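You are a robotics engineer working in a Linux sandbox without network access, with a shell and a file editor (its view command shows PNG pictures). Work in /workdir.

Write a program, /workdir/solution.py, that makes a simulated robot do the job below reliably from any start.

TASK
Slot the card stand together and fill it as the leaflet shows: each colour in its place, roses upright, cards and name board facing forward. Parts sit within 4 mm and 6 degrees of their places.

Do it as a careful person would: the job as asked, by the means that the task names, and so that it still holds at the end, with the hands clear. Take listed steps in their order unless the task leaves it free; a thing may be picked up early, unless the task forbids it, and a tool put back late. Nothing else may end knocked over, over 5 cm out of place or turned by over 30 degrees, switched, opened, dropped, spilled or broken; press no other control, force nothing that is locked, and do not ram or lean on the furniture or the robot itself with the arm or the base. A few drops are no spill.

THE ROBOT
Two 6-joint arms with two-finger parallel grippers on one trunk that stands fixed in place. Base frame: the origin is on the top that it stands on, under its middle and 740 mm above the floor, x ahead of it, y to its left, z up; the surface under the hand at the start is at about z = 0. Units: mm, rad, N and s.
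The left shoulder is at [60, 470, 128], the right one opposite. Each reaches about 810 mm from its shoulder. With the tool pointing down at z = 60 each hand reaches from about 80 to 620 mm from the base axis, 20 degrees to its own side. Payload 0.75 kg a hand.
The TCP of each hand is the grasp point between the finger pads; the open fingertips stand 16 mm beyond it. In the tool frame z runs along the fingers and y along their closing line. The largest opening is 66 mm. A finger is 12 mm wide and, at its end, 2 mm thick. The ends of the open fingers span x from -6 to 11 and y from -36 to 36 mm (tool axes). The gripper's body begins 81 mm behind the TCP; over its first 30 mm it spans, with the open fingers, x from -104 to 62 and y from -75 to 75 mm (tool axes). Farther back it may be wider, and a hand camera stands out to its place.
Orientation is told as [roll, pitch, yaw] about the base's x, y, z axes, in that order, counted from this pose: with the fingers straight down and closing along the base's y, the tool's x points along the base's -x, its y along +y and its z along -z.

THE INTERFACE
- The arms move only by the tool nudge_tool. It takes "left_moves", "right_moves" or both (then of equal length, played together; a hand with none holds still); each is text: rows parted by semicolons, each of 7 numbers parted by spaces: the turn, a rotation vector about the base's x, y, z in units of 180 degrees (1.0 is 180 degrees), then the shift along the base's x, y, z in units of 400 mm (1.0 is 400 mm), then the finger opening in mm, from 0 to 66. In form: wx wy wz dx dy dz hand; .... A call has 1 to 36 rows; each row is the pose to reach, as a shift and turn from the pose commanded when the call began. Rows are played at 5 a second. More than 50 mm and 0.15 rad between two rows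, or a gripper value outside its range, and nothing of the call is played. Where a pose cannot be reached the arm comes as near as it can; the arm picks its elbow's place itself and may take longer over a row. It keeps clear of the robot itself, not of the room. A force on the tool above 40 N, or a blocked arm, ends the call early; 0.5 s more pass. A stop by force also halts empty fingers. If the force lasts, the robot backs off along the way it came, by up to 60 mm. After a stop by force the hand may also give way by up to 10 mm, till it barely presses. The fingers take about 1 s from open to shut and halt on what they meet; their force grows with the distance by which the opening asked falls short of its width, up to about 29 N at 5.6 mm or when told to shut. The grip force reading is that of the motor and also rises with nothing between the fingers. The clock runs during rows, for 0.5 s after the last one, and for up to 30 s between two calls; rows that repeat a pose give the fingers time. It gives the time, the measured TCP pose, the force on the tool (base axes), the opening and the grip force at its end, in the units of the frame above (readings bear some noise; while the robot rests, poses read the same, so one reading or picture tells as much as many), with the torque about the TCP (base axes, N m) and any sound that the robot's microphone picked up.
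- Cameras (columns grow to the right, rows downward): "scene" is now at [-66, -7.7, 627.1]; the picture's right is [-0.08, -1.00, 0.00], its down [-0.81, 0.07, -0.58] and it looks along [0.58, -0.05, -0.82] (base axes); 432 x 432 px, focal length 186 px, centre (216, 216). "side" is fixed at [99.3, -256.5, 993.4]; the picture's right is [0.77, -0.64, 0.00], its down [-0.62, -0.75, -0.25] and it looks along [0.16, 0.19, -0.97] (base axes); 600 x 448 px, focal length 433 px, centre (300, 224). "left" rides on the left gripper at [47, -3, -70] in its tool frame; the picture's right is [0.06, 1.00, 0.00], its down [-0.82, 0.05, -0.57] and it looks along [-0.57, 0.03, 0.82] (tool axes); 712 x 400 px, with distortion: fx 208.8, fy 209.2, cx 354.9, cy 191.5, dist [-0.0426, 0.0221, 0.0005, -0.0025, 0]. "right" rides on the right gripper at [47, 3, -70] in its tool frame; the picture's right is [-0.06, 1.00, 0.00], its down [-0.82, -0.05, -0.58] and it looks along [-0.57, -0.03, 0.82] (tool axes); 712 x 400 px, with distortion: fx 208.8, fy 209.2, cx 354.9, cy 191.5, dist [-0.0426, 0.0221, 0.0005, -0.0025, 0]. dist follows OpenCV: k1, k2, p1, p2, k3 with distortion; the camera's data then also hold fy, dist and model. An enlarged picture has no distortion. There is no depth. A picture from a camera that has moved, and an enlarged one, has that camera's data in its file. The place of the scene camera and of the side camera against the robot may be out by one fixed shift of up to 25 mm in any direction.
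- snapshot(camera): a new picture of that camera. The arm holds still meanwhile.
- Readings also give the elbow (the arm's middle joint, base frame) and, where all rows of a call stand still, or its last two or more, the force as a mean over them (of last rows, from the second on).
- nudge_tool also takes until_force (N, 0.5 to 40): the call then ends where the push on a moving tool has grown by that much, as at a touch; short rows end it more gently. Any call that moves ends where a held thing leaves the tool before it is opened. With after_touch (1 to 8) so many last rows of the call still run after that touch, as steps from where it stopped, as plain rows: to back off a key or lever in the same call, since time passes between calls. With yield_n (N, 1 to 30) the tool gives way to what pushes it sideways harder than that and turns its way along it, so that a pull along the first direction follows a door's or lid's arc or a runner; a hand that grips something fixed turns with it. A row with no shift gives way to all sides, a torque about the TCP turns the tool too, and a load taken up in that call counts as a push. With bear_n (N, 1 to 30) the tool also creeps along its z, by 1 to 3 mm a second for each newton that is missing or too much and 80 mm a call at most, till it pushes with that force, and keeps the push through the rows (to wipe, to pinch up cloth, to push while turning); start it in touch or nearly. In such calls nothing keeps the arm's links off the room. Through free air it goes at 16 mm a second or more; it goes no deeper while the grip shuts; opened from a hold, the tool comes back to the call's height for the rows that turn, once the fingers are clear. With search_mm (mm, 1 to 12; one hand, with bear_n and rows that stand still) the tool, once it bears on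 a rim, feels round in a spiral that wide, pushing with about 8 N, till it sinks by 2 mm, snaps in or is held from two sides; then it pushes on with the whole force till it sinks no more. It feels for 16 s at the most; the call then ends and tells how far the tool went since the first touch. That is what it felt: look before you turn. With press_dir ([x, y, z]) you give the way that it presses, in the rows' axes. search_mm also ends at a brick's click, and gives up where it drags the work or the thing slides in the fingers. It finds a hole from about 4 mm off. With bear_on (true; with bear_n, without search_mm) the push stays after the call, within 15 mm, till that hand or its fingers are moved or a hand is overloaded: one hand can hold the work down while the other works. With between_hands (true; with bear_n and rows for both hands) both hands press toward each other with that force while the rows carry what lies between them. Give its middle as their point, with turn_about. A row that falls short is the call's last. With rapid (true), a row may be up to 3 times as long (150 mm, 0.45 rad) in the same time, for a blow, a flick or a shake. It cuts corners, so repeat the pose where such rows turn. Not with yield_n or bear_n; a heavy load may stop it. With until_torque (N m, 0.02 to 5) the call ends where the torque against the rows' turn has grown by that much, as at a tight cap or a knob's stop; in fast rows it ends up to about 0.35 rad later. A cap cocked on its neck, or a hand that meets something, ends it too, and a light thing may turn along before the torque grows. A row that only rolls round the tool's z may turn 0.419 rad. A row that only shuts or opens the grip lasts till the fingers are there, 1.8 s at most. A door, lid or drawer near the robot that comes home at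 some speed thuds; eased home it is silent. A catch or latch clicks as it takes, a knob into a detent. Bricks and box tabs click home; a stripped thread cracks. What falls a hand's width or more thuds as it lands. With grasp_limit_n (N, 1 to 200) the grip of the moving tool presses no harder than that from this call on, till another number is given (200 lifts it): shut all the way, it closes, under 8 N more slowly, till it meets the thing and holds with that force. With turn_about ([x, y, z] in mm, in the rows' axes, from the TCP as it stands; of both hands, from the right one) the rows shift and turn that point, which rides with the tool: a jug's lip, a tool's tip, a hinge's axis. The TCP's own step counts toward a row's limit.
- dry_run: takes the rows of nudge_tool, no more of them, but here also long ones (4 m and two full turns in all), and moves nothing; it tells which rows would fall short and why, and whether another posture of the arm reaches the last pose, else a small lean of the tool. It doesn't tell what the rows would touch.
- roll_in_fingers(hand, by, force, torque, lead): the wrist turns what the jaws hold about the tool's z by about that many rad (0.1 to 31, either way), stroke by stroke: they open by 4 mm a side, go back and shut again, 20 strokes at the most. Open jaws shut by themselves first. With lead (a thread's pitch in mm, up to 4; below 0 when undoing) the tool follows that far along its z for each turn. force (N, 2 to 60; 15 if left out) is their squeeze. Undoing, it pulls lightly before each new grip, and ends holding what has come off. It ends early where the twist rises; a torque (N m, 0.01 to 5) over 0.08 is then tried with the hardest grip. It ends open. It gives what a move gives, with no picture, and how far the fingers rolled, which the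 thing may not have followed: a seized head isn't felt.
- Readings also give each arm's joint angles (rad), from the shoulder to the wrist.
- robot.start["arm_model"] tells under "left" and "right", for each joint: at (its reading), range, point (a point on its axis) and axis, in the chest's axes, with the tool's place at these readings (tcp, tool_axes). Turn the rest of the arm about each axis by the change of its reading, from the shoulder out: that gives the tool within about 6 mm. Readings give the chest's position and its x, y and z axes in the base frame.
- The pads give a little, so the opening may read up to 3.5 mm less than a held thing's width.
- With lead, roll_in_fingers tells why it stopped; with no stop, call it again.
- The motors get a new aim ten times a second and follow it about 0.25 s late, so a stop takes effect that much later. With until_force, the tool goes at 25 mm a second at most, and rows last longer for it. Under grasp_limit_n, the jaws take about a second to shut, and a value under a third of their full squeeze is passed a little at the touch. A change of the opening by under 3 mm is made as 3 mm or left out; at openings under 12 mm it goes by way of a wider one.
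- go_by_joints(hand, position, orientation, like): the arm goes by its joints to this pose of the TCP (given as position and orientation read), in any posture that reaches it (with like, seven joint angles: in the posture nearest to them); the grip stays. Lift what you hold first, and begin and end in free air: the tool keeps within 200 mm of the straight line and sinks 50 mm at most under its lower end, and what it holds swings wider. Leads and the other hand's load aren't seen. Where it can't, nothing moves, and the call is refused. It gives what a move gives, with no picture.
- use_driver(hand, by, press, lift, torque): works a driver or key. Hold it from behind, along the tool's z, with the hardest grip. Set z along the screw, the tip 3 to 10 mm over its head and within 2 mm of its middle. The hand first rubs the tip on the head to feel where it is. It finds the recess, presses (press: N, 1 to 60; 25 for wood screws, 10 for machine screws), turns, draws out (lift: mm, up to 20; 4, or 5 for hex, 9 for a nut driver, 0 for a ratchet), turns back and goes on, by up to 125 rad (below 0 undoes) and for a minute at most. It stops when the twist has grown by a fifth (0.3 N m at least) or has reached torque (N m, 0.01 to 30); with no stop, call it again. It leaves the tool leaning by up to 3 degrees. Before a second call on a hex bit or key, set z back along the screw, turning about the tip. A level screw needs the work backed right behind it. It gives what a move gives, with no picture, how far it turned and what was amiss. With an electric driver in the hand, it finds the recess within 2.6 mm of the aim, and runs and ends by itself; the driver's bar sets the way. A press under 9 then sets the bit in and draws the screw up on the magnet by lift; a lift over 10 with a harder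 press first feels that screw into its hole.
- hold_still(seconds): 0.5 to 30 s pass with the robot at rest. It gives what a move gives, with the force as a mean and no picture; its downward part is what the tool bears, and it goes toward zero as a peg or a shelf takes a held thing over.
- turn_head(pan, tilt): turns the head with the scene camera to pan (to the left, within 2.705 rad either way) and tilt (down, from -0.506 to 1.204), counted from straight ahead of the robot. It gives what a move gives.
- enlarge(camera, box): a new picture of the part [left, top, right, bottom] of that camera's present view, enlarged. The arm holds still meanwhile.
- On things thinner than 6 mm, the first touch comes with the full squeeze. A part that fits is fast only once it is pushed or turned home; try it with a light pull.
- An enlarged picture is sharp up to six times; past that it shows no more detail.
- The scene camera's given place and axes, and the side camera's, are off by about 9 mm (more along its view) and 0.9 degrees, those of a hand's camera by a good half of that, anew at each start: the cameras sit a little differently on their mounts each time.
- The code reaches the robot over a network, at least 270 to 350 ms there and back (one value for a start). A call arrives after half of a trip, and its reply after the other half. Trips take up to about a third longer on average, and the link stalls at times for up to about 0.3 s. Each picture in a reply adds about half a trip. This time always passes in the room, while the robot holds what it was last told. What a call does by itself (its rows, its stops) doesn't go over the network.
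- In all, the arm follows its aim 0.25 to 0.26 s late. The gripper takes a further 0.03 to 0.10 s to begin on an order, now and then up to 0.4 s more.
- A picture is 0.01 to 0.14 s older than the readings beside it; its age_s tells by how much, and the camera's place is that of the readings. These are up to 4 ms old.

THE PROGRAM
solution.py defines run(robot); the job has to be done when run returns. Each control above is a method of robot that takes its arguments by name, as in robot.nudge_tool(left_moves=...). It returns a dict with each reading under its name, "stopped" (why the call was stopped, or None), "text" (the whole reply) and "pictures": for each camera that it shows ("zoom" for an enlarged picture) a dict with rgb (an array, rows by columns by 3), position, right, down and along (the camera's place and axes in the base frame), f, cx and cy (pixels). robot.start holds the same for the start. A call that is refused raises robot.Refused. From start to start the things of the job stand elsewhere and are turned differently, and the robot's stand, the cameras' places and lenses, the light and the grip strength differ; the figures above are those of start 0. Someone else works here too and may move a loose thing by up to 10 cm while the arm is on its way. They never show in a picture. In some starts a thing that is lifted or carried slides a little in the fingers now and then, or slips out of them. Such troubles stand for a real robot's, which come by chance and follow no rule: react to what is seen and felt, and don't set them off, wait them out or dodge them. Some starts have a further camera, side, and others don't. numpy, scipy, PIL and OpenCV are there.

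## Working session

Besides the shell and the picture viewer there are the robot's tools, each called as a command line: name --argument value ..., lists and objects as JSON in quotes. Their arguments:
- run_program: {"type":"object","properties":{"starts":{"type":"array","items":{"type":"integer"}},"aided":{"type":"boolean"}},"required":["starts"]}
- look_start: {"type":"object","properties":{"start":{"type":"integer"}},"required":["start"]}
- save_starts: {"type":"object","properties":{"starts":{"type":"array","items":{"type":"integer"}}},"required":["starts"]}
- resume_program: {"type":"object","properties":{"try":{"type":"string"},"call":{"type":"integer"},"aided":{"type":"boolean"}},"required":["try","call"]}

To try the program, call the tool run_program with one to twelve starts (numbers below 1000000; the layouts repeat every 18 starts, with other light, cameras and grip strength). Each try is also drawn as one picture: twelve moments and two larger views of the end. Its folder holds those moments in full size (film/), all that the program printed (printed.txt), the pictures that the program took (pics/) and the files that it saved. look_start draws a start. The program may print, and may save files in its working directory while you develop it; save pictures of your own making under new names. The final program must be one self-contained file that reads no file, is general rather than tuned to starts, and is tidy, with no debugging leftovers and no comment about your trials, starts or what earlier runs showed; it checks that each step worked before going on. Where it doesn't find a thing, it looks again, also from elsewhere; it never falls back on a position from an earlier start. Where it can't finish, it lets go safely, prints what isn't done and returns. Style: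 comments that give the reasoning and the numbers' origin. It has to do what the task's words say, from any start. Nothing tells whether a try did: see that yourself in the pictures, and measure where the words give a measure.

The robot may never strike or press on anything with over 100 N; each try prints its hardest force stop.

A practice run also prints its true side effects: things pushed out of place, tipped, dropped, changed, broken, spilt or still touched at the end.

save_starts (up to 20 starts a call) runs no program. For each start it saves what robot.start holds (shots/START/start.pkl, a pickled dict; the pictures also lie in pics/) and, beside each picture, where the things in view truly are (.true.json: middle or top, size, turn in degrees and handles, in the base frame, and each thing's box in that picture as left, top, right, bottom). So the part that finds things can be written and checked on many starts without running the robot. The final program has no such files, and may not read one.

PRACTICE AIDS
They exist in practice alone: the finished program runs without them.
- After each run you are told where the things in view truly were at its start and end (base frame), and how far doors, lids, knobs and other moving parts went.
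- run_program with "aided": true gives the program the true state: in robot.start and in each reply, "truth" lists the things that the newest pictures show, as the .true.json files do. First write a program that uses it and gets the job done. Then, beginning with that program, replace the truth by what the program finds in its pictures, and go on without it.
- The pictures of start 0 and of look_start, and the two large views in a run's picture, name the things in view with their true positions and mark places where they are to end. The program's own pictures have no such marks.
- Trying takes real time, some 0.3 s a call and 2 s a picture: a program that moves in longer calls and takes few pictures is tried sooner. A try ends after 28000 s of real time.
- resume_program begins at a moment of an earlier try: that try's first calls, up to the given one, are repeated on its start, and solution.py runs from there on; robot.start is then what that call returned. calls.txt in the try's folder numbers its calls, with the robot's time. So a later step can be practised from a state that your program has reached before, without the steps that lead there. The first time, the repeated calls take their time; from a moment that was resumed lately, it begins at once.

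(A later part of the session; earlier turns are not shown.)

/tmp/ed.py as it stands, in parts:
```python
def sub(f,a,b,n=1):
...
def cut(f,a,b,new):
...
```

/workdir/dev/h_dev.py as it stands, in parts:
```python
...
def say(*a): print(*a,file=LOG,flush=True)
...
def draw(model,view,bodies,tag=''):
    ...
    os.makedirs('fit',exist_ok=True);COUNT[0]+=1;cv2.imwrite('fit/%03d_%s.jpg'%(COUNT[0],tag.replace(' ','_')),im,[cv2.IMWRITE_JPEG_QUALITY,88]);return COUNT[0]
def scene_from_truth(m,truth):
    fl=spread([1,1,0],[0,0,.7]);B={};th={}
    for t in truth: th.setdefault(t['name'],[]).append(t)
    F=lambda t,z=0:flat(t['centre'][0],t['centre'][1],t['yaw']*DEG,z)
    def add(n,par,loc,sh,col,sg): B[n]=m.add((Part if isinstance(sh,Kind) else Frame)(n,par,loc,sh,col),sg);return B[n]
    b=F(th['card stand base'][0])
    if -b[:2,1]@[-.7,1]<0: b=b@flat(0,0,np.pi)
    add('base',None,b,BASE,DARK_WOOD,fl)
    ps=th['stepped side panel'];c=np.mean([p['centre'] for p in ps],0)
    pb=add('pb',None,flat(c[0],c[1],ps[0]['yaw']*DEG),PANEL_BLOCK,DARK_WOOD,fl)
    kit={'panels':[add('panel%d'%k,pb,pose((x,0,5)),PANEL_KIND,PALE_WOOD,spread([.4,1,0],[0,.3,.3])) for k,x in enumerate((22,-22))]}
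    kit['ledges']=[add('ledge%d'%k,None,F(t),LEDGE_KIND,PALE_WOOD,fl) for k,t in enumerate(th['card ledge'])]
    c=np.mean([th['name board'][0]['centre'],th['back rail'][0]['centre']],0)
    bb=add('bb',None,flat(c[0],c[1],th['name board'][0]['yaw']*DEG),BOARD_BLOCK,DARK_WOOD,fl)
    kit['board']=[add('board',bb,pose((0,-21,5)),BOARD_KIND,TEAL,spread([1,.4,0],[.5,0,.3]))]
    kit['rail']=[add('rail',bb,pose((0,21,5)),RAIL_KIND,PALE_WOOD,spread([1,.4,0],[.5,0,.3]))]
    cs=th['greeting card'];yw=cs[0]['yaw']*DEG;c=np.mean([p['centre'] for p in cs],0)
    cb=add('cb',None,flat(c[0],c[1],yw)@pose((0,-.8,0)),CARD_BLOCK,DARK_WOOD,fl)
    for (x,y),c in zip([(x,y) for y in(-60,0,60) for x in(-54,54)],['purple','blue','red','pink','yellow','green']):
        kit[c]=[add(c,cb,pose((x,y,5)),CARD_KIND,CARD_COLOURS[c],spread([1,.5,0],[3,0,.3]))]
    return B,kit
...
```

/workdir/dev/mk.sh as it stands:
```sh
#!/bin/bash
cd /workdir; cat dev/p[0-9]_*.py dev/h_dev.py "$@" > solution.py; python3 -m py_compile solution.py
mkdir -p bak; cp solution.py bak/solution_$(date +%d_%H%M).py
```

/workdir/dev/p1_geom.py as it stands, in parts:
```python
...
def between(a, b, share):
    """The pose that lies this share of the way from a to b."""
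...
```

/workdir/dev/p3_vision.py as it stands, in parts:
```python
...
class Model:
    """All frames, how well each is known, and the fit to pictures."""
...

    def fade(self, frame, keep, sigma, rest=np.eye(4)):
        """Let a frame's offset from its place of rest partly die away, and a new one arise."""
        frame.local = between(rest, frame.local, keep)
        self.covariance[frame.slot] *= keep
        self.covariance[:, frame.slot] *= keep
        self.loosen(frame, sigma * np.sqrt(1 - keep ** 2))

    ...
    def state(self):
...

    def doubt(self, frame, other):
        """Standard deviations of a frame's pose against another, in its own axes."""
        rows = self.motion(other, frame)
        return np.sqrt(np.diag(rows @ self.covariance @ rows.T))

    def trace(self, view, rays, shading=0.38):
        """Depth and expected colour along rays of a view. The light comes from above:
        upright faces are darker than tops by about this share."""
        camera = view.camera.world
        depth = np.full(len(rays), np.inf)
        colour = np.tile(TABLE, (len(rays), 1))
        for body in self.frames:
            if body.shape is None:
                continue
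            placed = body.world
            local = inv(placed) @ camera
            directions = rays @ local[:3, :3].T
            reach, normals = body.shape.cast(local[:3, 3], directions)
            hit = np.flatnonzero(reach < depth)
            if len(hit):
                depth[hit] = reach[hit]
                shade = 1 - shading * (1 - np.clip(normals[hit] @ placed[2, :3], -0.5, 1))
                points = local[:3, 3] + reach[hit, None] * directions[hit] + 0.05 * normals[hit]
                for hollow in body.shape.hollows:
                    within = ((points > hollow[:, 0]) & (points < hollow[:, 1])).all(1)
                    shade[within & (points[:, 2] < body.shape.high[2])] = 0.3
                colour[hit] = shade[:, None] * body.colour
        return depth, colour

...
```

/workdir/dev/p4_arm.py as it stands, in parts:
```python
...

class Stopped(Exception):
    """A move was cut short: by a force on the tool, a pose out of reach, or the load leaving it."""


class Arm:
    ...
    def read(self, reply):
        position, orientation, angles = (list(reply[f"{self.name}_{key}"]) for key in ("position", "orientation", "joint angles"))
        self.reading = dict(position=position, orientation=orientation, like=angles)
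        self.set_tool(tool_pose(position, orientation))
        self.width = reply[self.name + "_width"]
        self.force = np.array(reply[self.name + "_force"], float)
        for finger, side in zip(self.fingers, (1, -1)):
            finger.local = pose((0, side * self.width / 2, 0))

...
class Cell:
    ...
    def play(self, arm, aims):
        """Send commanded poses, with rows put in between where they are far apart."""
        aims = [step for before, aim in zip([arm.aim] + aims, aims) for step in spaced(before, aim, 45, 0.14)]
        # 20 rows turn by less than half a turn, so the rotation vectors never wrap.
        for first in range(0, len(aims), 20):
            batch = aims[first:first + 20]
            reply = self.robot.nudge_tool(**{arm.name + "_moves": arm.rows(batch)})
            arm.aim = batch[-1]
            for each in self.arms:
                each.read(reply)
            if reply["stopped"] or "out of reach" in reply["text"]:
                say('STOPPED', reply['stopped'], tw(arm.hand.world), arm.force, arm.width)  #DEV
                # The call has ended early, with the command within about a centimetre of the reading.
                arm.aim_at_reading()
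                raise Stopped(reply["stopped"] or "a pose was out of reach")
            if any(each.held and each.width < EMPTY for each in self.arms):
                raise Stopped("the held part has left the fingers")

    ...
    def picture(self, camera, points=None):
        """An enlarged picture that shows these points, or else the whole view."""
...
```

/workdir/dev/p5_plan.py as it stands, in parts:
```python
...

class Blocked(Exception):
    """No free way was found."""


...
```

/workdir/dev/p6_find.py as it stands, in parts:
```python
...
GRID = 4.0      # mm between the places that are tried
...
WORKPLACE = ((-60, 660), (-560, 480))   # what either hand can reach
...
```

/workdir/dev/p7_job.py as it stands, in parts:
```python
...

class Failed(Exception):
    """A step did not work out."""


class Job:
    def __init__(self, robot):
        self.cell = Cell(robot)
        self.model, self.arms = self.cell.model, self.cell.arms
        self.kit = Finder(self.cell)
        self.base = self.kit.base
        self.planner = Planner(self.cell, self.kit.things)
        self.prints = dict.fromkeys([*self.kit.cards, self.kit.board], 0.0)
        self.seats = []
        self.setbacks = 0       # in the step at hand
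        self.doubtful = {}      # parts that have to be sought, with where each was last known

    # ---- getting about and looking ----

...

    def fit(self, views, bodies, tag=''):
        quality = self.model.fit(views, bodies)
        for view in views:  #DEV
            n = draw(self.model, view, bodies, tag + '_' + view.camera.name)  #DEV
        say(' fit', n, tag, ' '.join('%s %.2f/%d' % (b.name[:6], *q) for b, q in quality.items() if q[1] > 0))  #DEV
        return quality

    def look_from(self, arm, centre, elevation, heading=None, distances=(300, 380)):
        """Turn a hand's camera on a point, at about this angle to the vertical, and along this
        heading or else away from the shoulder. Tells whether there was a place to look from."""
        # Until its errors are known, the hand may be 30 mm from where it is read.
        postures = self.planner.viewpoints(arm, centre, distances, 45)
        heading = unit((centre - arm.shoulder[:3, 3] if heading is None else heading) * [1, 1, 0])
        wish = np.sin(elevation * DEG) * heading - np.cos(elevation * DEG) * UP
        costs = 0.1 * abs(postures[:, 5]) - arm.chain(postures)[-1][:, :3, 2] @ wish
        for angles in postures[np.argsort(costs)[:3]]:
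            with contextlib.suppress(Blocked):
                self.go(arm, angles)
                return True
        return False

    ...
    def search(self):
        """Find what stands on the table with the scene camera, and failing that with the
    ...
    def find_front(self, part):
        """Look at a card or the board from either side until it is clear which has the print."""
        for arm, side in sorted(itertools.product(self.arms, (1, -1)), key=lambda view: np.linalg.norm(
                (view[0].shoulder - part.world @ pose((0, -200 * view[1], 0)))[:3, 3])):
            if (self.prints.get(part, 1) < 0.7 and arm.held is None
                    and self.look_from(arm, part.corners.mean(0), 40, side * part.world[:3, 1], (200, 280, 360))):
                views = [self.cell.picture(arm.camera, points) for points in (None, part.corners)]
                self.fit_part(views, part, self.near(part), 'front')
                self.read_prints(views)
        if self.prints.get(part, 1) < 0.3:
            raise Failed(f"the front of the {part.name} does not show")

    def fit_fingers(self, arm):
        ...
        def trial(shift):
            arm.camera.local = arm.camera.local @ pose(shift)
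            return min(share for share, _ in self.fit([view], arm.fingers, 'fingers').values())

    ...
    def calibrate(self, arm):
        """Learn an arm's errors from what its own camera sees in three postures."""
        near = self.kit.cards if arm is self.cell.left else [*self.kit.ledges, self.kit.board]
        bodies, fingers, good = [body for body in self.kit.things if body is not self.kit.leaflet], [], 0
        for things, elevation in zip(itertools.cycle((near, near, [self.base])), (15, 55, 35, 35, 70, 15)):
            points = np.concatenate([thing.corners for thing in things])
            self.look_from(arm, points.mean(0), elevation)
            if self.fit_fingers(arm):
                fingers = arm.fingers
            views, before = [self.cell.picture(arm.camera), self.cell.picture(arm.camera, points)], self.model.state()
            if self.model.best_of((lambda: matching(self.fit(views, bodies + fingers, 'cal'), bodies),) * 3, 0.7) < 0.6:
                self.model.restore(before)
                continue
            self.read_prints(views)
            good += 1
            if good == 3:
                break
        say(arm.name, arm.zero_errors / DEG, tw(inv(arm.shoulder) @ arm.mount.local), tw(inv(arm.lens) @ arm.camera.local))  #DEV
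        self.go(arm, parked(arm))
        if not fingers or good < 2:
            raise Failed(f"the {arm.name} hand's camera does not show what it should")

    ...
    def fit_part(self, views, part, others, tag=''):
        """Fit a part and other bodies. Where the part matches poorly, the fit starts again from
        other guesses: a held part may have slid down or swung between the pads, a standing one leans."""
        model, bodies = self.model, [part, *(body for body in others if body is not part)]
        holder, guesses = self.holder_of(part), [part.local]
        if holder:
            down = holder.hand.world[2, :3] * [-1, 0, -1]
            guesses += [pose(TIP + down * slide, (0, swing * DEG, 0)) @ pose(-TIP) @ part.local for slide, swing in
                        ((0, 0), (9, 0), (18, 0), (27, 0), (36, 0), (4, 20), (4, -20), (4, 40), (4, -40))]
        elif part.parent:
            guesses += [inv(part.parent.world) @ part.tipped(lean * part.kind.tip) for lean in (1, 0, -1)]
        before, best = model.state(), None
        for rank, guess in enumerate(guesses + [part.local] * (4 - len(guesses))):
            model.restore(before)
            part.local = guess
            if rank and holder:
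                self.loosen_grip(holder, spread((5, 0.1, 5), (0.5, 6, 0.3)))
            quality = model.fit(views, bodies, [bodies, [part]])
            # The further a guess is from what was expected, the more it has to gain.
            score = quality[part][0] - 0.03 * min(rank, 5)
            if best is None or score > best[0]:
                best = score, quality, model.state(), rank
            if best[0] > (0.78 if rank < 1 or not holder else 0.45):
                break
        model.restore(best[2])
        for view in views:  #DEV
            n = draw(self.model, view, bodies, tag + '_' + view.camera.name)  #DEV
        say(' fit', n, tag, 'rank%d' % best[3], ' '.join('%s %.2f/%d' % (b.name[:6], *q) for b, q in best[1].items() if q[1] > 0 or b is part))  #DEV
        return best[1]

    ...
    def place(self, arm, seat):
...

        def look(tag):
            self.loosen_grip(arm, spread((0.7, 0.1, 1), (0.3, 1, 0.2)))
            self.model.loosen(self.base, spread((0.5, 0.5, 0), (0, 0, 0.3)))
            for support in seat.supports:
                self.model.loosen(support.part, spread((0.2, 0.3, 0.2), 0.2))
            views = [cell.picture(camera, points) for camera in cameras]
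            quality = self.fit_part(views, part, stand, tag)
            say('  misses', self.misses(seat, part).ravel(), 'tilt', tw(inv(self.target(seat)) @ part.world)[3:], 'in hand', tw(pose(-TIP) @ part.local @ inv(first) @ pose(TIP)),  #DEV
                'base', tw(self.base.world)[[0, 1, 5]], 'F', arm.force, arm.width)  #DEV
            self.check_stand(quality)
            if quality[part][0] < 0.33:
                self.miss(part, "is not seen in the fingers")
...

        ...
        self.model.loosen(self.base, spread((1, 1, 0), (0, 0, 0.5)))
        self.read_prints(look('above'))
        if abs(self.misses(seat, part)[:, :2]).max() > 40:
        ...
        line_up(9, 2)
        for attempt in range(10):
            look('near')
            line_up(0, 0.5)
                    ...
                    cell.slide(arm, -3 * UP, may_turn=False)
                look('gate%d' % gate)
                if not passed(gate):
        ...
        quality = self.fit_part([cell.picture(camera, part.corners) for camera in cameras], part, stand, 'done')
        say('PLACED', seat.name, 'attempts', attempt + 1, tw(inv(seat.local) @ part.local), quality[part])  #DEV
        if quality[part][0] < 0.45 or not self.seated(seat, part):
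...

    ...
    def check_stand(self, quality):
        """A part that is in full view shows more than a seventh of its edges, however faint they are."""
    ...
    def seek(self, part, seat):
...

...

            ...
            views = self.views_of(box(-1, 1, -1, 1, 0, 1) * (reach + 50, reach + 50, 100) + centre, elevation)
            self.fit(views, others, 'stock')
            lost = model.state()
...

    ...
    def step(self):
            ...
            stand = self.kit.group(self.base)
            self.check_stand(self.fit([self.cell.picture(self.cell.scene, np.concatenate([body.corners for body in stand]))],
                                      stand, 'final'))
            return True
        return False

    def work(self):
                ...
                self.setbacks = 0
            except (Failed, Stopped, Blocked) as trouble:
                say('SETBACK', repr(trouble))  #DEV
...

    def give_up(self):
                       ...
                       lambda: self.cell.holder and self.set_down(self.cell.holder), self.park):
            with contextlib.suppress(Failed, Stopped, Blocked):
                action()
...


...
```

```bash
cd /workdir; cat dev/p6_find.py
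```

```text
# ----------------------------------------------------------------------------
# Finding things: a coarse search of the table by colour, then the fit to edges
# ----------------------------------------------------------------------------

GRID = 4.0      # mm between the places that are tried
YAW_STEP = 4    # degrees; leaves the end of a ledge 4 mm off at most
WORKPLACE = ((-60, 660), (-560, 480))   # what either hand can reach
UNSEEN = 0.4    # the likeness of what is hidden
WOODS = (PALE_WOOD, DARK_WOOD)


def unlike(rgb, colour):
    """How far pixels are from a colour as it looks anywhere between shade and full light."""
    shades = tones(rgb)
    return np.sqrt(np.min([((shades - tones(np.array(colour) * light)) ** 2).sum(-1)
                           for light in (0.45, 0.65, 1.0)], axis=0))


def likeness(image, colours):
    """0 to 1: the odds that a pixel shows one of these colours, not the table, paper or something else."""
    rivals = [colour for colour in (tuple(TABLE), PAPER) if colour not in colours]
    # From light to light, a colour scatters by about 0.05 on this scale.
    odds, others = (np.exp(-(np.min([unlike(image, colour) for colour in palette], axis=0) / 0.09) ** 2 / 2)
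                    for palette in (colours, rivals))
    return (odds / (odds + others + 0.08)).astype(np.float32)


def covered(view, pieces):
    """The pixels of a view that show these pieces."""
    mask = np.zeros(view.image.shape[:2], np.uint8)
    for piece in apply(inv(view.camera.world), pieces):
        if piece[:, 2].min() > 10:
            cv2.fillConvexPoly(mask, cv2.convexHull(view.project(piece).round().astype(np.int32)), 1)
    return mask > 0


def probes(bodies, random):
    """In the frame of the first body: points inside each, and pairs of points just beside the
    foot and the top of them all. From any side, one of each pair is seen past the bodies."""
    inside, corners = [], []
    for body in bodies:
        local, sizes = inv(bodies[0].world) @ body.world, np.ptp(body.shape.plain, axis=1).prod(1)
        pieces = random.choice(body.shape.plain, 12 + 36 // len(bodies), p=sizes / sizes.sum())
        inside.append(apply(local, np.einsum("nk,nkd->nd", random.dirichlet([0.3] * 8, len(pieces)), pieces)))
        corners.extend(apply(local, body.shape.plain))
    low, high = np.min(corners, (0, 1)), np.max(corners, (0, 1))
    # Until the camera's height is known, things may look 6 % larger than they are.
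    margin = (5 + 0.03 * (high - low)) * [1, 1, 0]
    low, high = low - margin, high + margin
    beside = []
    for axis, end in itertools.product((0, 1), (low, high)):
        for share in (0.1, 0.37, 0.63, 0.9) if high[1 - axis] - low[1 - axis] > 60 else (0.35, 0.65):
            point = np.where(np.arange(2) == axis, end[:2], (low + share * (high - low))[:2])
            if not (bodies[0].shape is LEAFLET and axis == 1 and end is high):      # it hides what is behind it
                beside.append([(*point, low[2]), (*point, high[2])])
    return inside, np.array(beside)


def likely_poses(views, bodies, palettes, known, yaws, count):
    """The places and turns on the table at which a group of bodies, with a palette of colours
    for each, best suits some pictures. The known pieces hide what lies behind them."""
    pad = 60    # cells; the leaflet's probes reach furthest from the origin
    xs, ys = (np.arange(low - pad * GRID, high + pad * GRID, GRID) for low, high in
              WORKPLACE)
    table = np.stack([*np.meshgrid(xs, ys, indexing="ij"), np.zeros((len(xs), len(ys)))], -1)
    hidden = [covered(view, known) for view in views]

    @functools.cache
    def maps(palette):
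        return [np.where(mask, np.float32(np.nan), likeness(view.image, palette)) for view, mask in zip(views, hidden)]

    @functools.cache
    def level(palette, height):
        seen = np.array([cv2.remap(image, view.pixels(table + UP * height).astype(np.float32), None,
                                   cv2.INTER_LINEAR, borderValue=np.nan) for view, image in zip(views, maps(palette))])
        return ((np.nansum(seen, 0) + 0.01 * UNSEEN) / (np.isfinite(seen).sum(0) + 0.01)).astype(np.float32)

    def under(palette, point):
        i, j = np.round(point[:2] / GRID).astype(int) + pad
        return level(palette, round(point[2] / 8) * 8)[i:len(xs) - 2 * pad + i, j:len(ys) - 2 * pad + j]

    inside, beside = probes(bodies, np.random.default_rng(0))
    bare = (tuple(TABLE),)
    peaks = []
    for yaw in np.arange(*yaws, YAW_STEP) * DEG:
        turned = flat(0, 0, yaw)
        score = sum(under(palette, point) for palette, points in zip(palettes, inside)
                    for point in apply(turned, points)) / sum(map(len, inside))
        score += 0.6 * sum(np.maximum(under(bare, foot), under(bare, top))
                           for foot, top in apply(turned, beside)) / len(beside)
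        tops = np.argwhere(score >= cv2.dilate(score, np.ones((7, 7))))
        tops = tops[np.argsort(-score[tuple(tops.T)])[:count]]
        peaks += [(score[i, j], xs[i + pad], ys[j + pad], yaw) for i, j in tops]
    found = []
    for _, x, y, yaw in sorted(peaks, reverse=True):
        if len(found) < count and all(np.hypot(x - other[0], y - other[1]) > 20 or np.cos(yaw - other[2]) < 0.95
                                      for other in found):
            found.append((x, y, yaw))
    return found


def resting_poses(model, views, part, fixed, centre, reach, count):
    """The poses within reach of a point that best explain patches of a part's colour which the model
    does not. Many guesses, each laid on top of the fixed pieces, climb at random toward better ones."""
    random, shape, stride = model.random, part.shape, 3
    gains, depths = [], []
    for view in views:
        seen = view.image[::stride, ::stride]
        depth, colour = model.trace(view, view.rays(np.argwhere(seen[..., 0] >= 0)[:, ::-1] * stride), shading=0)
        colour = colour.reshape(seen.shape)
        gain = np.clip((np.minimum(unlike(seen, colour), 0.2) - unlike(seen, part.colour)) / 0.1, -1, 1)
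        gains.append(np.pad(gain * (colour != BLACK).any(-1), 1))
        depths.append(np.pad(depth.reshape(gain.shape), 1))
    heights = np.zeros((600, 600), np.float32)      # in cells of 3 mm round the robot
    for piece in sorted(fixed, key=lambda piece: piece[:, 2].max()):
        cv2.fillConvexPoly(heights, cv2.convexHull((piece[:, :2] / 3 + 300).astype(np.int32)), piece[:, 2].max())
    points = random.uniform(shape.low, shape.high, (400, 3))
    points = points[(shape.distance(points) < 0) & ((shape is not CARD) | (from_rose(points) > ROSE_RADIUS))][:90]
    outline = np.r_[points, shape.corners[shape.distance(shape.corners) < 3]] - shape.middle
    size = shape.high - shape.low

    def judged(turns, places):
        lying = outline @ np.swapaxes(turns, 1, 2) + places[:, None] * [1, 1, 0]
        cells = np.clip(lying[..., :2] / 3 + 300, 0, 599).astype(int)
        rise = (heights[cells[..., 1], cells[..., 0]] - lying[..., 2]).max(1)
        places, lying = np.c_[places[:, :2], rise], lying[:, :len(points)] + rise[:, None, None] * UP
        # Things come to rest low down, and near where they fell.
        scores = -rise / 250 - 0.1 * (np.linalg.norm((places - centre)[:, :2], axis=1) / reach) ** 2
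        for view, gain, depth in zip(views, gains, depths):
            local = apply(inv(view.camera.world), lying)
            column, row = np.clip(view.project(local) / stride + 1.5, 0, np.array(gain.shape[::-1]) - 1).astype(int).T
            shown = (gain[row, column] * (local[..., 2].T < depth[row, column] + 2)).mean(0)
            sight = np.einsum("nij,ni->nj", turns, unit(view.camera.world[:3, 3] - places))
            scores += shown * (abs(sight) @ (size.min() / size)) / len(views)      # by the area that it shows
        return scores, turns, places

    square = Rotation.from_euler("z", random.uniform(0, 7, (6000, 1))) * Rotation.create_group("O")[np.arange(6000) % 24]
    crowd = judged(np.r_[square.as_matrix(), np.tile(ANY_TURNS, (4, 1, 1))], centre + random.uniform(-reach, reach, (8000, 3)))
    scores, turns, places = (column[np.argsort(-crowd[0])[:400]] for column in crowd)
    for step in np.geomspace(1, 0.08, 60):
        # Half of the steps leave a part that lies flat as it lies.
        twists = random.normal(size=(400, 3)) * np.where(random.random((400, 1)) < 0.5, UP, 0.6) * 0.5 * step
        trial = judged(Rotation.from_rotvec(twists).as_matrix() @ turns, places + random.normal(size=(400, 3)) * 20 * step)
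        better = trial[0] > scores
        for old, new in zip((scores, turns, places), trial):
            old[better] = new[better]
    found = []
    for guess in poses_about(shape.middle, turns, places)[np.argsort(-scores)]:
        corners = apply(guess, shape.corners)
        if len(found) < count and all(np.linalg.norm(corners[:, None] - apply(other, shape.corners), axis=2).min(1).mean() > 8
                                      for other in found):
            found.append(guess)
    say('  resting', np.sort(scores)[::-1][:200:25])  #DEV
    return found


AWAY = pose((0, 0, -9000))      # where a thing is kept in the model until it is found
CARD_PALETTE = tuple(CARD_COLOURS.values())


def is_away(body):
    return body.world[2, 3] < -999


def matching(quality, bodies, unseen=3):
    """The share of these bodies' edges that a fit has found, counting some more as missed so that a
    glimpse proves little. Right fits give 0.7 to 1, wrong ones under 0.55."""
    shares, counts = np.array([quality[body] for body in bodies]).T
    return shares @ counts / (counts.sum() + unseen)


class Finder:
    """The things of the job, and the search for those that stand on the table."""

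    def __init__(self, cell):
        self.cell, self.model, self.things = cell, cell.model, []
        self.base = self.add(Frame("base", None, AWAY, BASE, DARK_WOOD))
        blocks = [self.add(Frame(name + " block", None, AWAY, shape, DARK_WOOD)) for name, shape in
                  (("card", CARD_BLOCK), ("panel", PANEL_BLOCK), ("board", BOARD_BLOCK))]
        self.panels = [self.add(Part("panel", blocks[1], pose((x, 0, 5)), PANEL_KIND, PALE_WOOD)) for x in (-22, 22)]
        self.cards = [self.add(Part("card", blocks[0], pose((x, y, 5)), CARD_KIND, BLACK))
                      for x in (-54, 54) for y in (-60, 0, 60)]
        self.board = self.add(Part("name board", blocks[2], pose((0, -21, 5)), BOARD_KIND, TEAL))
        self.rail = self.add(Part("back rail", blocks[2], pose((0, 21, 5)), RAIL_KIND, PALE_WOOD))
        self.ledges = [self.add(Part("ledge", None, AWAY, LEDGE_KIND, PALE_WOOD)) for _ in range(3)]
        self.leaflet = self.add(Frame("leaflet", None, AWAY, LEAFLET, PAPER))

    def add(self, frame):
        self.things.append(frame)
        return self.model.add(frame, frame.kind.play if frame.parent else spread(0, 0))

    @property
    def roots(self):
        """What stands on the table itself. The plainest to see come first: they correct
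        the camera's pose and account for clutter."""
        return [thing for thing in self.things if thing.parent is None and not thing.fallen]

    def group(self, root):
        """A thing and all that rests on it."""
        return [body for body in self.things if root in body.chain()]

    def palette(self, body):
        if body in self.cards:
            return CARD_PALETTE
        return WOODS if tuple(body.colour) in WOODS else (tuple(body.colour),)

    def locate(self, root, views, doubtful=()):
        """Search the workplace for a thing that stands on the table; tells whether it was found.
        Doubtful parts may be missing from it."""
        model, bodies = self.model, self.group(root)
        lost = model.state()
        known = np.concatenate([apply(body.world, body.shape.solid) for body in model.frames
                                if body.shape is not None and body not in bodies and not is_away(body)])
        unread = is_away(root) and root.shape is CARD_BLOCK
        if root is self.leaflet:
            yaws = (-130, -50)      # it faces the robot
        elif not is_away(root):
            yaws = yaw_of(root.world) / DEG + np.array([-80, 81])   # its front is to stay its front
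        else:
            yaws = (0, 180) if root.shape in (BASE, LEDGE, CARD_BLOCK) else (0, 360)
        guesses = likely_poses(views, bodies, [self.palette(body) for body in bodies], known, yaws, 14)
        if not is_away(root):
            guesses.insert(0, (*root.world[:2, 3], yaw_of(root.world)))
        best = (0.0, lost)
        for rank, guess in enumerate(guesses):
            model.restore(lost)
            model.reset(root, None, flat(*guess), spread((60, 60, 0), (0, 0, 3)))
            # The place found holds against the cameras, whose own poses may be far more in doubt.
            seeing = [view for view in views if view.inside(view.pixels(root.corners)).any()]
            for view in seeing:
                model.covariance = model.foreseen(view, [root], 40)
            if unread and seeing:
                # The edges are told by their colours, and the colours are read between the edges.
                guessed = model.state()
                self.read_colours(seeing)
                model.fit(seeing, bodies)
                self.read_colours(seeing)
                model.restore(guessed)
            quality = model.fit(seeing, bodies)
            share = max(matching(quality, bodies),
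                        matching(quality, [body for body in bodies if body is root or body not in doubtful]) - 0.1)
            if any(thing is not root and thing.shape is root.shape and np.linalg.norm(thing.middle - root.middle) < 20
                   for thing in self.things):
                share = 0.0     # that is a like thing, which has been found already
            say('  try', root.name, np.round(guess[:2]), int(guess[2] / DEG), '->', tw(root.world)[[0, 1, 5]], round(share, 2))  #DEV
            best = max(best, (share, model.state()), key=lambda item: item[0])
            if best[0] > (0.7 if rank > 4 else 0.9):
                break
        model.restore(best[1] if best[0] > 0.6 else lost)
        if unread and best[0] > 0.6:
            self.read_colours(views)
        return best[0] > 0.6

    def seen_colours(self, view, body, points):
        """Which of these points of a body's faces a view shows, and the colours there."""
        local = apply(inv(view.camera.world) @ body.world, points)
        pixels = view.project(local)
        shown = view.inside(pixels) & (self.model.trace(view, view.rays(pixels))[0] > local[:, 2] - 0.5)
        return points[shown], view.colours(pixels[:, None])[shown, 0]

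    def read_colours(self, views):
        """Give each card its colour, by the band along its top; there is one of each."""
        band = np.mgrid[-40:41:10, -1.5:2:3, 80:89:4].reshape(3, -1).T
        costs = []
        for card in self.cards:
            seen = np.concatenate([self.seen_colours(view, card, band)[1] for view in views])
            costs.append([np.minimum(unlike(seen, colour), 0.3).sum() / (len(seen) + 1) for colour in CARD_PALETTE])
        for card, index in zip(self.cards, linear_sum_assignment(costs)[1]):
            card.name, card.colour = list(CARD_COLOURS)[index], np.array(CARD_PALETTE[index], float)

    def whites(self, view, part, points):
        """How squarely a view sees the back (above 0) or the front of a part, which of
        these points of that face it shows, and which of those are white."""
        facing = unit(apply(inv(part.world), view.camera.world[:3, 3]))[1]
        points, seen = self.seen_colours(view, part, points.reshape(3, -1).T + (0, np.sign(facing) * part.shape.high[1], 0))
        return facing * (abs(facing) > 0.25 and len(seen) >= 30), points, unlike(seen, PAPER) < unlike(seen, part.colour)

    def read_print(self, view, part):
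        """Above 0 if this view shows that a card or the board has its print on the side that
        counts as its front, below 0 if it is on the other; the more, the clearer. Backs are plain."""
        facing, _, white = self.whites(view, part, np.mgrid[-20:21:4, 0:1, 36:66:4] if part in self.cards
                                       else np.mgrid[-60:61:2, 0:1, 13:24:2])
        if facing: say('   print', part.name, round(facing, 2), len(white), white.mean().round(2))  #DEV
        return facing and (-facing if white.mean() > 0.25 else facing)

    def read_rose(self, view, card):
        """The more, the better a view agrees with a card's rose being on its front and upright."""
        facing, points, white = self.whites(view, card, np.mgrid[-40:41:4, 0:1, 5:86:4])
        expected = (from_rose(points) < ROSE_RADIUS) & (facing < 0)
        return abs(facing) * (3 * (white & expected).sum() - 6 * (white & ~expected).sum() - expected.sum() / 2) / (len(white) + 1)

    def orient(self, views, part):
        """Fit a fallen part each way round and keep the way that suits its edges and its print best.
        Gives the share of its edges that are found."""
        def trial(by):
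            self.model.turn_round(part, by)
            shares.append(self.model.fit(views, [part])[part][0])
            reader = self.read_rose if part in self.cards else self.read_print if part is self.board else None
            bonus = np.mean([reader(view, part) for view in views]) if reader else 0
            say('   orient', tw(by)[3:], round(shares[-1], 2), round(bonus, 2))  #DEV
            return shares[-1] + bonus

        shares = []
        self.model.best_of(functools.partial(trial, by) for by in part.shape.symmetries)
        return max(shares)
```

```bash
cd /workdir; for d in runs/0{18,19,20,24,26,33,37}_*; do if grep -qE "left the tool|left the fingers|LOST" $d/log.txt; then echo "$d: $(grep -E '=====|left the tool|left the fingers' $d/log.txt | grep -v SETBACK | grep -B1 -E 'left the' | grep -v '^--' | sed -E 's/STOPPED stopped in row ([0-9]+).*measured one/DROP row \1/' | cut -c1-60 | tr '\n' '|') $(grep -c 'Not done' $d/printed.txt)"; fi; done | grep DROP
```

```text
runs/019_start48: ===== back ledge r 1.9 -20/21/0 47.472268794|DROP row 6 [ 411.65  -23.45   79.19  101.6  -148.29   -0.2 ]| 0
runs/024_start68: ===== front ledge r 0.0 0/21/0 69.80082233|DROP row 10 [ 170.08  -76.22  111.71  144.36 -106.73   -0.29| 1
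runs/026_start87: ===== back ledge r 1.5 0/21/0 47.788392411|DROP row 8 [ 319.39 -369.03   97.38  131.39 -122.98   -0.12]| 0
runs/033_start92: ===== back ledge r 1.7 0/21/0 71.928483081|DROP row 7 [  20.18 -198.73  175.98 -172.05   52.43   -0.1 ]| 1
runs/033_start97: ===== green card l 0.1 0/77/0 81.578111929|DROP row 17 [ 263.51   74.59  200.83 -174.67   24.61   -0.29| 0
runs/037_start102: ===== middle ledge r 0.1 0/21/-10 48.601813523|DROP row 8 [418.73  -9.66  86.23 -96.54 142.57   7.87] [-2.5| 0
```

```bash
cd /workdir/dev; cp -r /workdir/dev /workdir/bak/dev_2100; cat > e1.py <<'E'
from ed import *
import re
f='p7_job.py'
cut(f,"    def fit(self, views, bodies, tag=''):","    def look_from","")
s=open(f).read()
s=s.replace("self.fit([view], arm.fingers, 'fingers')","self.model.fit([view], arm.fingers)")
s=s.replace("self.fit(views, bodies + fingers, 'cal')","self.model.fit(views, bodies + fingers)")
s=s.replace("self.fit(views, others, 'stock')","model.fit(views, others)")
s=s.replace("""            self.check_stand(self.fit([self.cell.picture(self.cell.scene, np.concatenate([body.corners for body in stand]))],
                                      stand, 'final'))
""","""            view = self.cell.picture(self.cell.scene, np.concatenate([body.corners for body in stand]))
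            self.check_stand(self.model.fit([view], stand))
""")
s=re.sub(r", '(front|pre|close|at|held|done|seek|shown)'\)",")",s)
s=s.replace("look('above')","look()").replace("look('near')","look()").replace("look('gate%d' % gate)","look()").replace("def look(tag):","def look():")
s=s.replace(", tag='')",")").replace(", tag)",")")
s=s.replace("""        for view in views:  #DEV
            n = draw(self.model, view, bodies, tag + '_' + view.camera.name)  #DEV
        say(' fit', n, tag, 'rank%d' % best[3], ' '.join('%s %.2f/%d' % (b.name[:6], *q) for b, q in best[1].items() if q[1] > 0 or b is part))  #DEV
""","""        report(model, views, bodies, best[1], 'rank%d' % best_rank)  #DEV
""")
s=s.replace("                best = score, quality, model.state(), rank\n","                best = score, quality, model.state()\n                best_rank = rank  #DEV\n")
s=s.replace("for attempt in range(10):","for _ in range(10):").replace("'attempts', attempt + 1","'attempts', _ + 1")
s=s.replace('''class Failed(Exception):
    """A step did not work out."""


''','')
s=s.replace("except (Failed, Stopped, Blocked) as trouble:","except self.troubles as trouble:").replace("contextlib.suppress(Failed, Stopped, Blocked)","contextlib.suppress(*self.troubles)")
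s=s.replace("""        self.doubtful = {}      # parts that have to be sought, with where each was last known
""","""        self.doubtful = {}      # parts that have to be sought, with where each was last known
        self.troubles = (Failed, robot.Refused, ValueError)     # the last is a fit that breaks down
""")
open(f,'w').write(s)
f='p4_arm.py'
sub(f,'''class Stopped(Exception):
    """A move was cut short: by a force on the tool, a pose out of reach, or the load leaving it."""
''','''class Failed(Exception):
    """A move was cut short, or a step did not work out."""
''')
sub(f,"raise Stopped(","raise Failed(",2)
sub(f,"""        self.force = np.array(reply[self.name + "_force"], float)
""","""        self.force = np.array(reply[self.name + "_force"], float)  #DEV
""")
sub('p5_plan.py',"class Blocked(Exception):","class Blocked(Failed):")
f='p3_vision.py'
cut(f,"    def doubt(self, frame, other):","    def trace(","")
sub(f,'''    def fade(self, frame, keep, sigma, rest=np.eye(4)):
        """Let a frame's offset from its place of rest partly die away, and a new one arise."""
        frame.local = between(rest, frame.local, keep)''','''    def fade(self, frame, keep, sigma):
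        """Let a frame's offset from its parent partly die away, and a new one arise."""
        frame.local = between(np.eye(4), frame.local, keep)''')
sub('p6_find.py',"""    xs, ys = (np.arange(low - pad * GRID, high + pad * GRID, GRID) for low, high in
              WORKPLACE)""","""    xs, ys = (np.arange(low - pad * GRID, high + pad * GRID, GRID) for low, high in WORKPLACE)""")
sub('h_dev.py',"def scene_from_truth","""def report(model,views,bodies,quality,extra='',depth=2):
    f=sys._getframe(depth);names=[]
    while f and len(names)<2:
        if f.f_code.co_name not in ('<lambda>','<genexpr>','best_of','trial','fitted'): names.append(f.f_code.co_name)
        f=f.f_back
    tag='-'.join(names[::-1])
    for view in views: n=draw(model,view,bodies,tag+'_'+view.camera.name)
    say(' fit',n,tag,extra,' '.join('%s %.2f/%d'%(b.name[:6],*q) for k,(b,q) in enumerate(quality.items()) if q[1]>0 or k==0))
_fit=Model.fit
def _logged(self,views,bodies,groups=None):
    q=_fit(self,views,bodies,groups);f=sys._getframe(1)
    if f.f_code.co_qualname.startswith('Job.') and f.f_code.co_name!='fit_part': report(self,views,bodies,q)
    return q
Model.fit=_logged
def scene_from_truth""")
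E
python3 e1.py; python3 --version; grep -n "Stopped\|\.doubt(\|tag" p*_*.py | grep -v "#DEV" | grep -v stage; python3 -m pyflakes --version; python3 -m vulture --version; cat > final.sh <<'E'
#!/bin/bash
# the tidy file: all parts without the #DEV lines
cd /workdir; cat dev/p[0-9]_*.py | grep -v '#DEV$' > ${1:-solution.py}; python3 -m py_compile ${1:-solution.py}
E
chmod +x final.sh; ./final.sh /tmp/final.py; wc /tmp/final.py; awk 'length>120' /tmp/final.py | wc -l; cat > /tmp/unused.py <<'E'
import ast,collections,re
s=open('/tmp/final.py').read();t=ast.parse(s)
used=collections.Counter(re.findall(r'[A-Za-z_]\w*',re.sub(r'#.*|"""[\s\S]*?"""','',s)))
print('once:',[n for n,c in used.items() if c==1 and re.search(r'(def|class) %s\b|^\s*(self\.)?%s\b[^=(]*= '%(n,n),s,re.M)])
for f in ast.walk(t):
    if isinstance(f,ast.FunctionDef):
        loads={n.id for n in ast.walk(f) if isinstance(n,ast.Name) and isinstance(n.ctx,ast.Load)}
        st={n.id for n in ast.walk(f) if isinstance(n,ast.Name) and isinstance(n.ctx,ast.Store)}|{a.arg for a in f.args.args}
        if st-loads-{'_','self'}: print(f.name,st-loads-{'_','self'})
attrs={n.attr for n in ast.walk(t) if isinstance(n,ast.Attribute) and isinstance(n.ctx,ast.Store)}-{n.attr for n in ast.walk(t) if isinstance(n,ast.Attribute) and isinstance(n.ctx,ast.Load)}
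print('attrs',attrs)
import builtins
defs={n.id for n in ast.walk(t) if isinstance(n,ast.Name) and isinstance(n.ctx,ast.Store)}|{n.name for n in ast.walk(t) if isinstance(n,(ast.FunctionDef,ast.ClassDef,ast.ExceptHandler))}|{n.arg for n in ast.walk(t) if isinstance(n,ast.arg)}|{(a.asname or a.name) for n in ast.walk(t) if isinstance(n,(ast.Import,ast.ImportFrom)) for a in n.names}|set(dir(builtins))
print('undefined',{n.id for n in ast.walk(t) if isinstance(n,ast.Name)}-defs)
E
python3 /tmp/unused.py
```

```text
Python 3.13.15
  2558  16024 132460 /tmp/final.py
26
once: ['__len__', 'would', 'which', 'run']
attrs set()
undefined set()
python3.13: No module named pyflakes
python3.13: No module named vulture
```

```bash
cd /workdir/dev; grep -nE '^.{121,}$' p*_*.py | grep -v '#DEV$'
```

```text
p4_arm.py:127:        position, orientation, angles = (list(reply[f"{self.name}_{key}"]) for key in ("position", "orientation", "joint angles"))
p5_plan.py:67:        return replace(self.grasps, slant=slant, opening=min(self.opening + 2 * abs(slant) * self.shape.high[2], WIDEST))
p5_plan.py:229:        return np.concatenate([np.array([box(self.edge, 900, -900, 900, -99, level), *TRUNK, *self.neighbours]), *things])
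p5_plan.py:280:            options = [(holder, holder.held, grasps, grasps.cost, place + (0 if kind.is_usual(grasps.tool[0]) else np.inf))]
p5_plan.py:301:            best = next((Plan(25, part, *way, turned=False, final=False) for part in parts if (way := self.rescue(part))), best)
p5_plan.py:358:        turns = Rotation.from_euler("zyz", list(itertools.product(range(0, 360, 45), (0, 20, 40), range(0, 360, 45))), degrees=True)
p5_plan.py:372:        shifts = shifts[(shifts[:, 0] > min(last - step, -1)) & (abs(part.middle + shifts)[:, 1] < max(400, abs(part.middle[1]) + 1))]
p5_plan.py:387:                ways += [(totals[end], cells[end], end, before, arm, course[cells]) for end in np.flatnonzero(np.isfinite(totals))[1:]]
p5_plan.py:407:        costs = np.linalg.norm((postures - arm.wanted) * LEVERS, axis=1) / 1500 - facing - (tools[:, :3, 2] * sight).sum(1) / 3
p5_plan.py:422:        poses = all_poses(part.shape.middle, turns, np.mgrid[80:500:30, -300:301:30, height:height + 1].reshape(3, -1).T)
p5_plan.py:465:            seeds += [angles + lift * np.array([0, -1, bend, 0, 0, 0]) for lift in (0.12, 0.3, 0.6) for bend in (0, 0.7)]
p5_plan.py:469:            stops = np.r_[seeds, mixes * self.random.choice(seeds, count) + (1 - mixes) * self.random.choice(seeds, count)]
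p6_find.py:138:    square = Rotation.from_euler("z", random.uniform(0, 7, (6000, 1))) * Rotation.create_group("O")[np.arange(6000) % 24]
p6_find.py:139:    crowd = judged(np.r_[square.as_matrix(), np.tile(ANY_TURNS, (4, 1, 1))], centre + random.uniform(-reach, reach, (8000, 3)))
p6_find.py:144:        trial = judged(Rotation.from_rotvec(twists).as_matrix() @ turns, places + random.normal(size=(400, 3)) * 20 * step)
p6_find.py:151:        if len(found) < count and all(np.linalg.norm(corners[:, None] - apply(other, shape.corners), axis=2).min(1).mean() > 8
p6_find.py:276:        points, seen = self.seen_colours(view, part, points.reshape(3, -1).T + (0, np.sign(facing) * part.shape.high[1], 0))
p6_find.py:277:        return facing * (abs(facing) > 0.25 and len(seen) >= 30), points, unlike(seen, PAPER) < unlike(seen, part.colour)
p6_find.py:291:        return abs(facing) * (3 * (white & expected).sum() - 6 * (white & ~expected).sum() - expected.sum() / 2) / (len(white) + 1)
p7_job.py:67:        if other.held is None and self.planner.room(arm, arm.posture(np.array(tools)), WIDEST, bulk, arm.load).min() < 20:
p7_job.py:95:        tiles = [box(*xs, *ys, 0, 40) for xs in ((-80, 320), (260, 680)) for ys in ((-620, -150), (-230, 230), (150, 560))]
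p7_job.py:104:                views = [self.cell.picture(arm.camera, box(-size, size, -size, size, -80, 0) + centre) for size in (400, 170)]
p7_job.py:195:            later = [other for other in self.seats if other is not seat and other.part is None and other.parts is seat.parts]
p7_job.py:414:            poses = [seat.raised(target, *at) for at in ((seat.hover, back + DIP), (seat.hover, back), (seat.gates[-1],))]
p7_job.py:493:        return np.linalg.norm(feet, axis=1).max() < 3 and angle_between(self.base.world @ seat.local, part.world) < 5.5 * DEG
p7_job.py:609:        self.cell.follow(arm, arm.posture(np.array([tool for a, b in zip(tools, tools[1:]) for tool in spaced(a, b, 7, 0.1)])))
```

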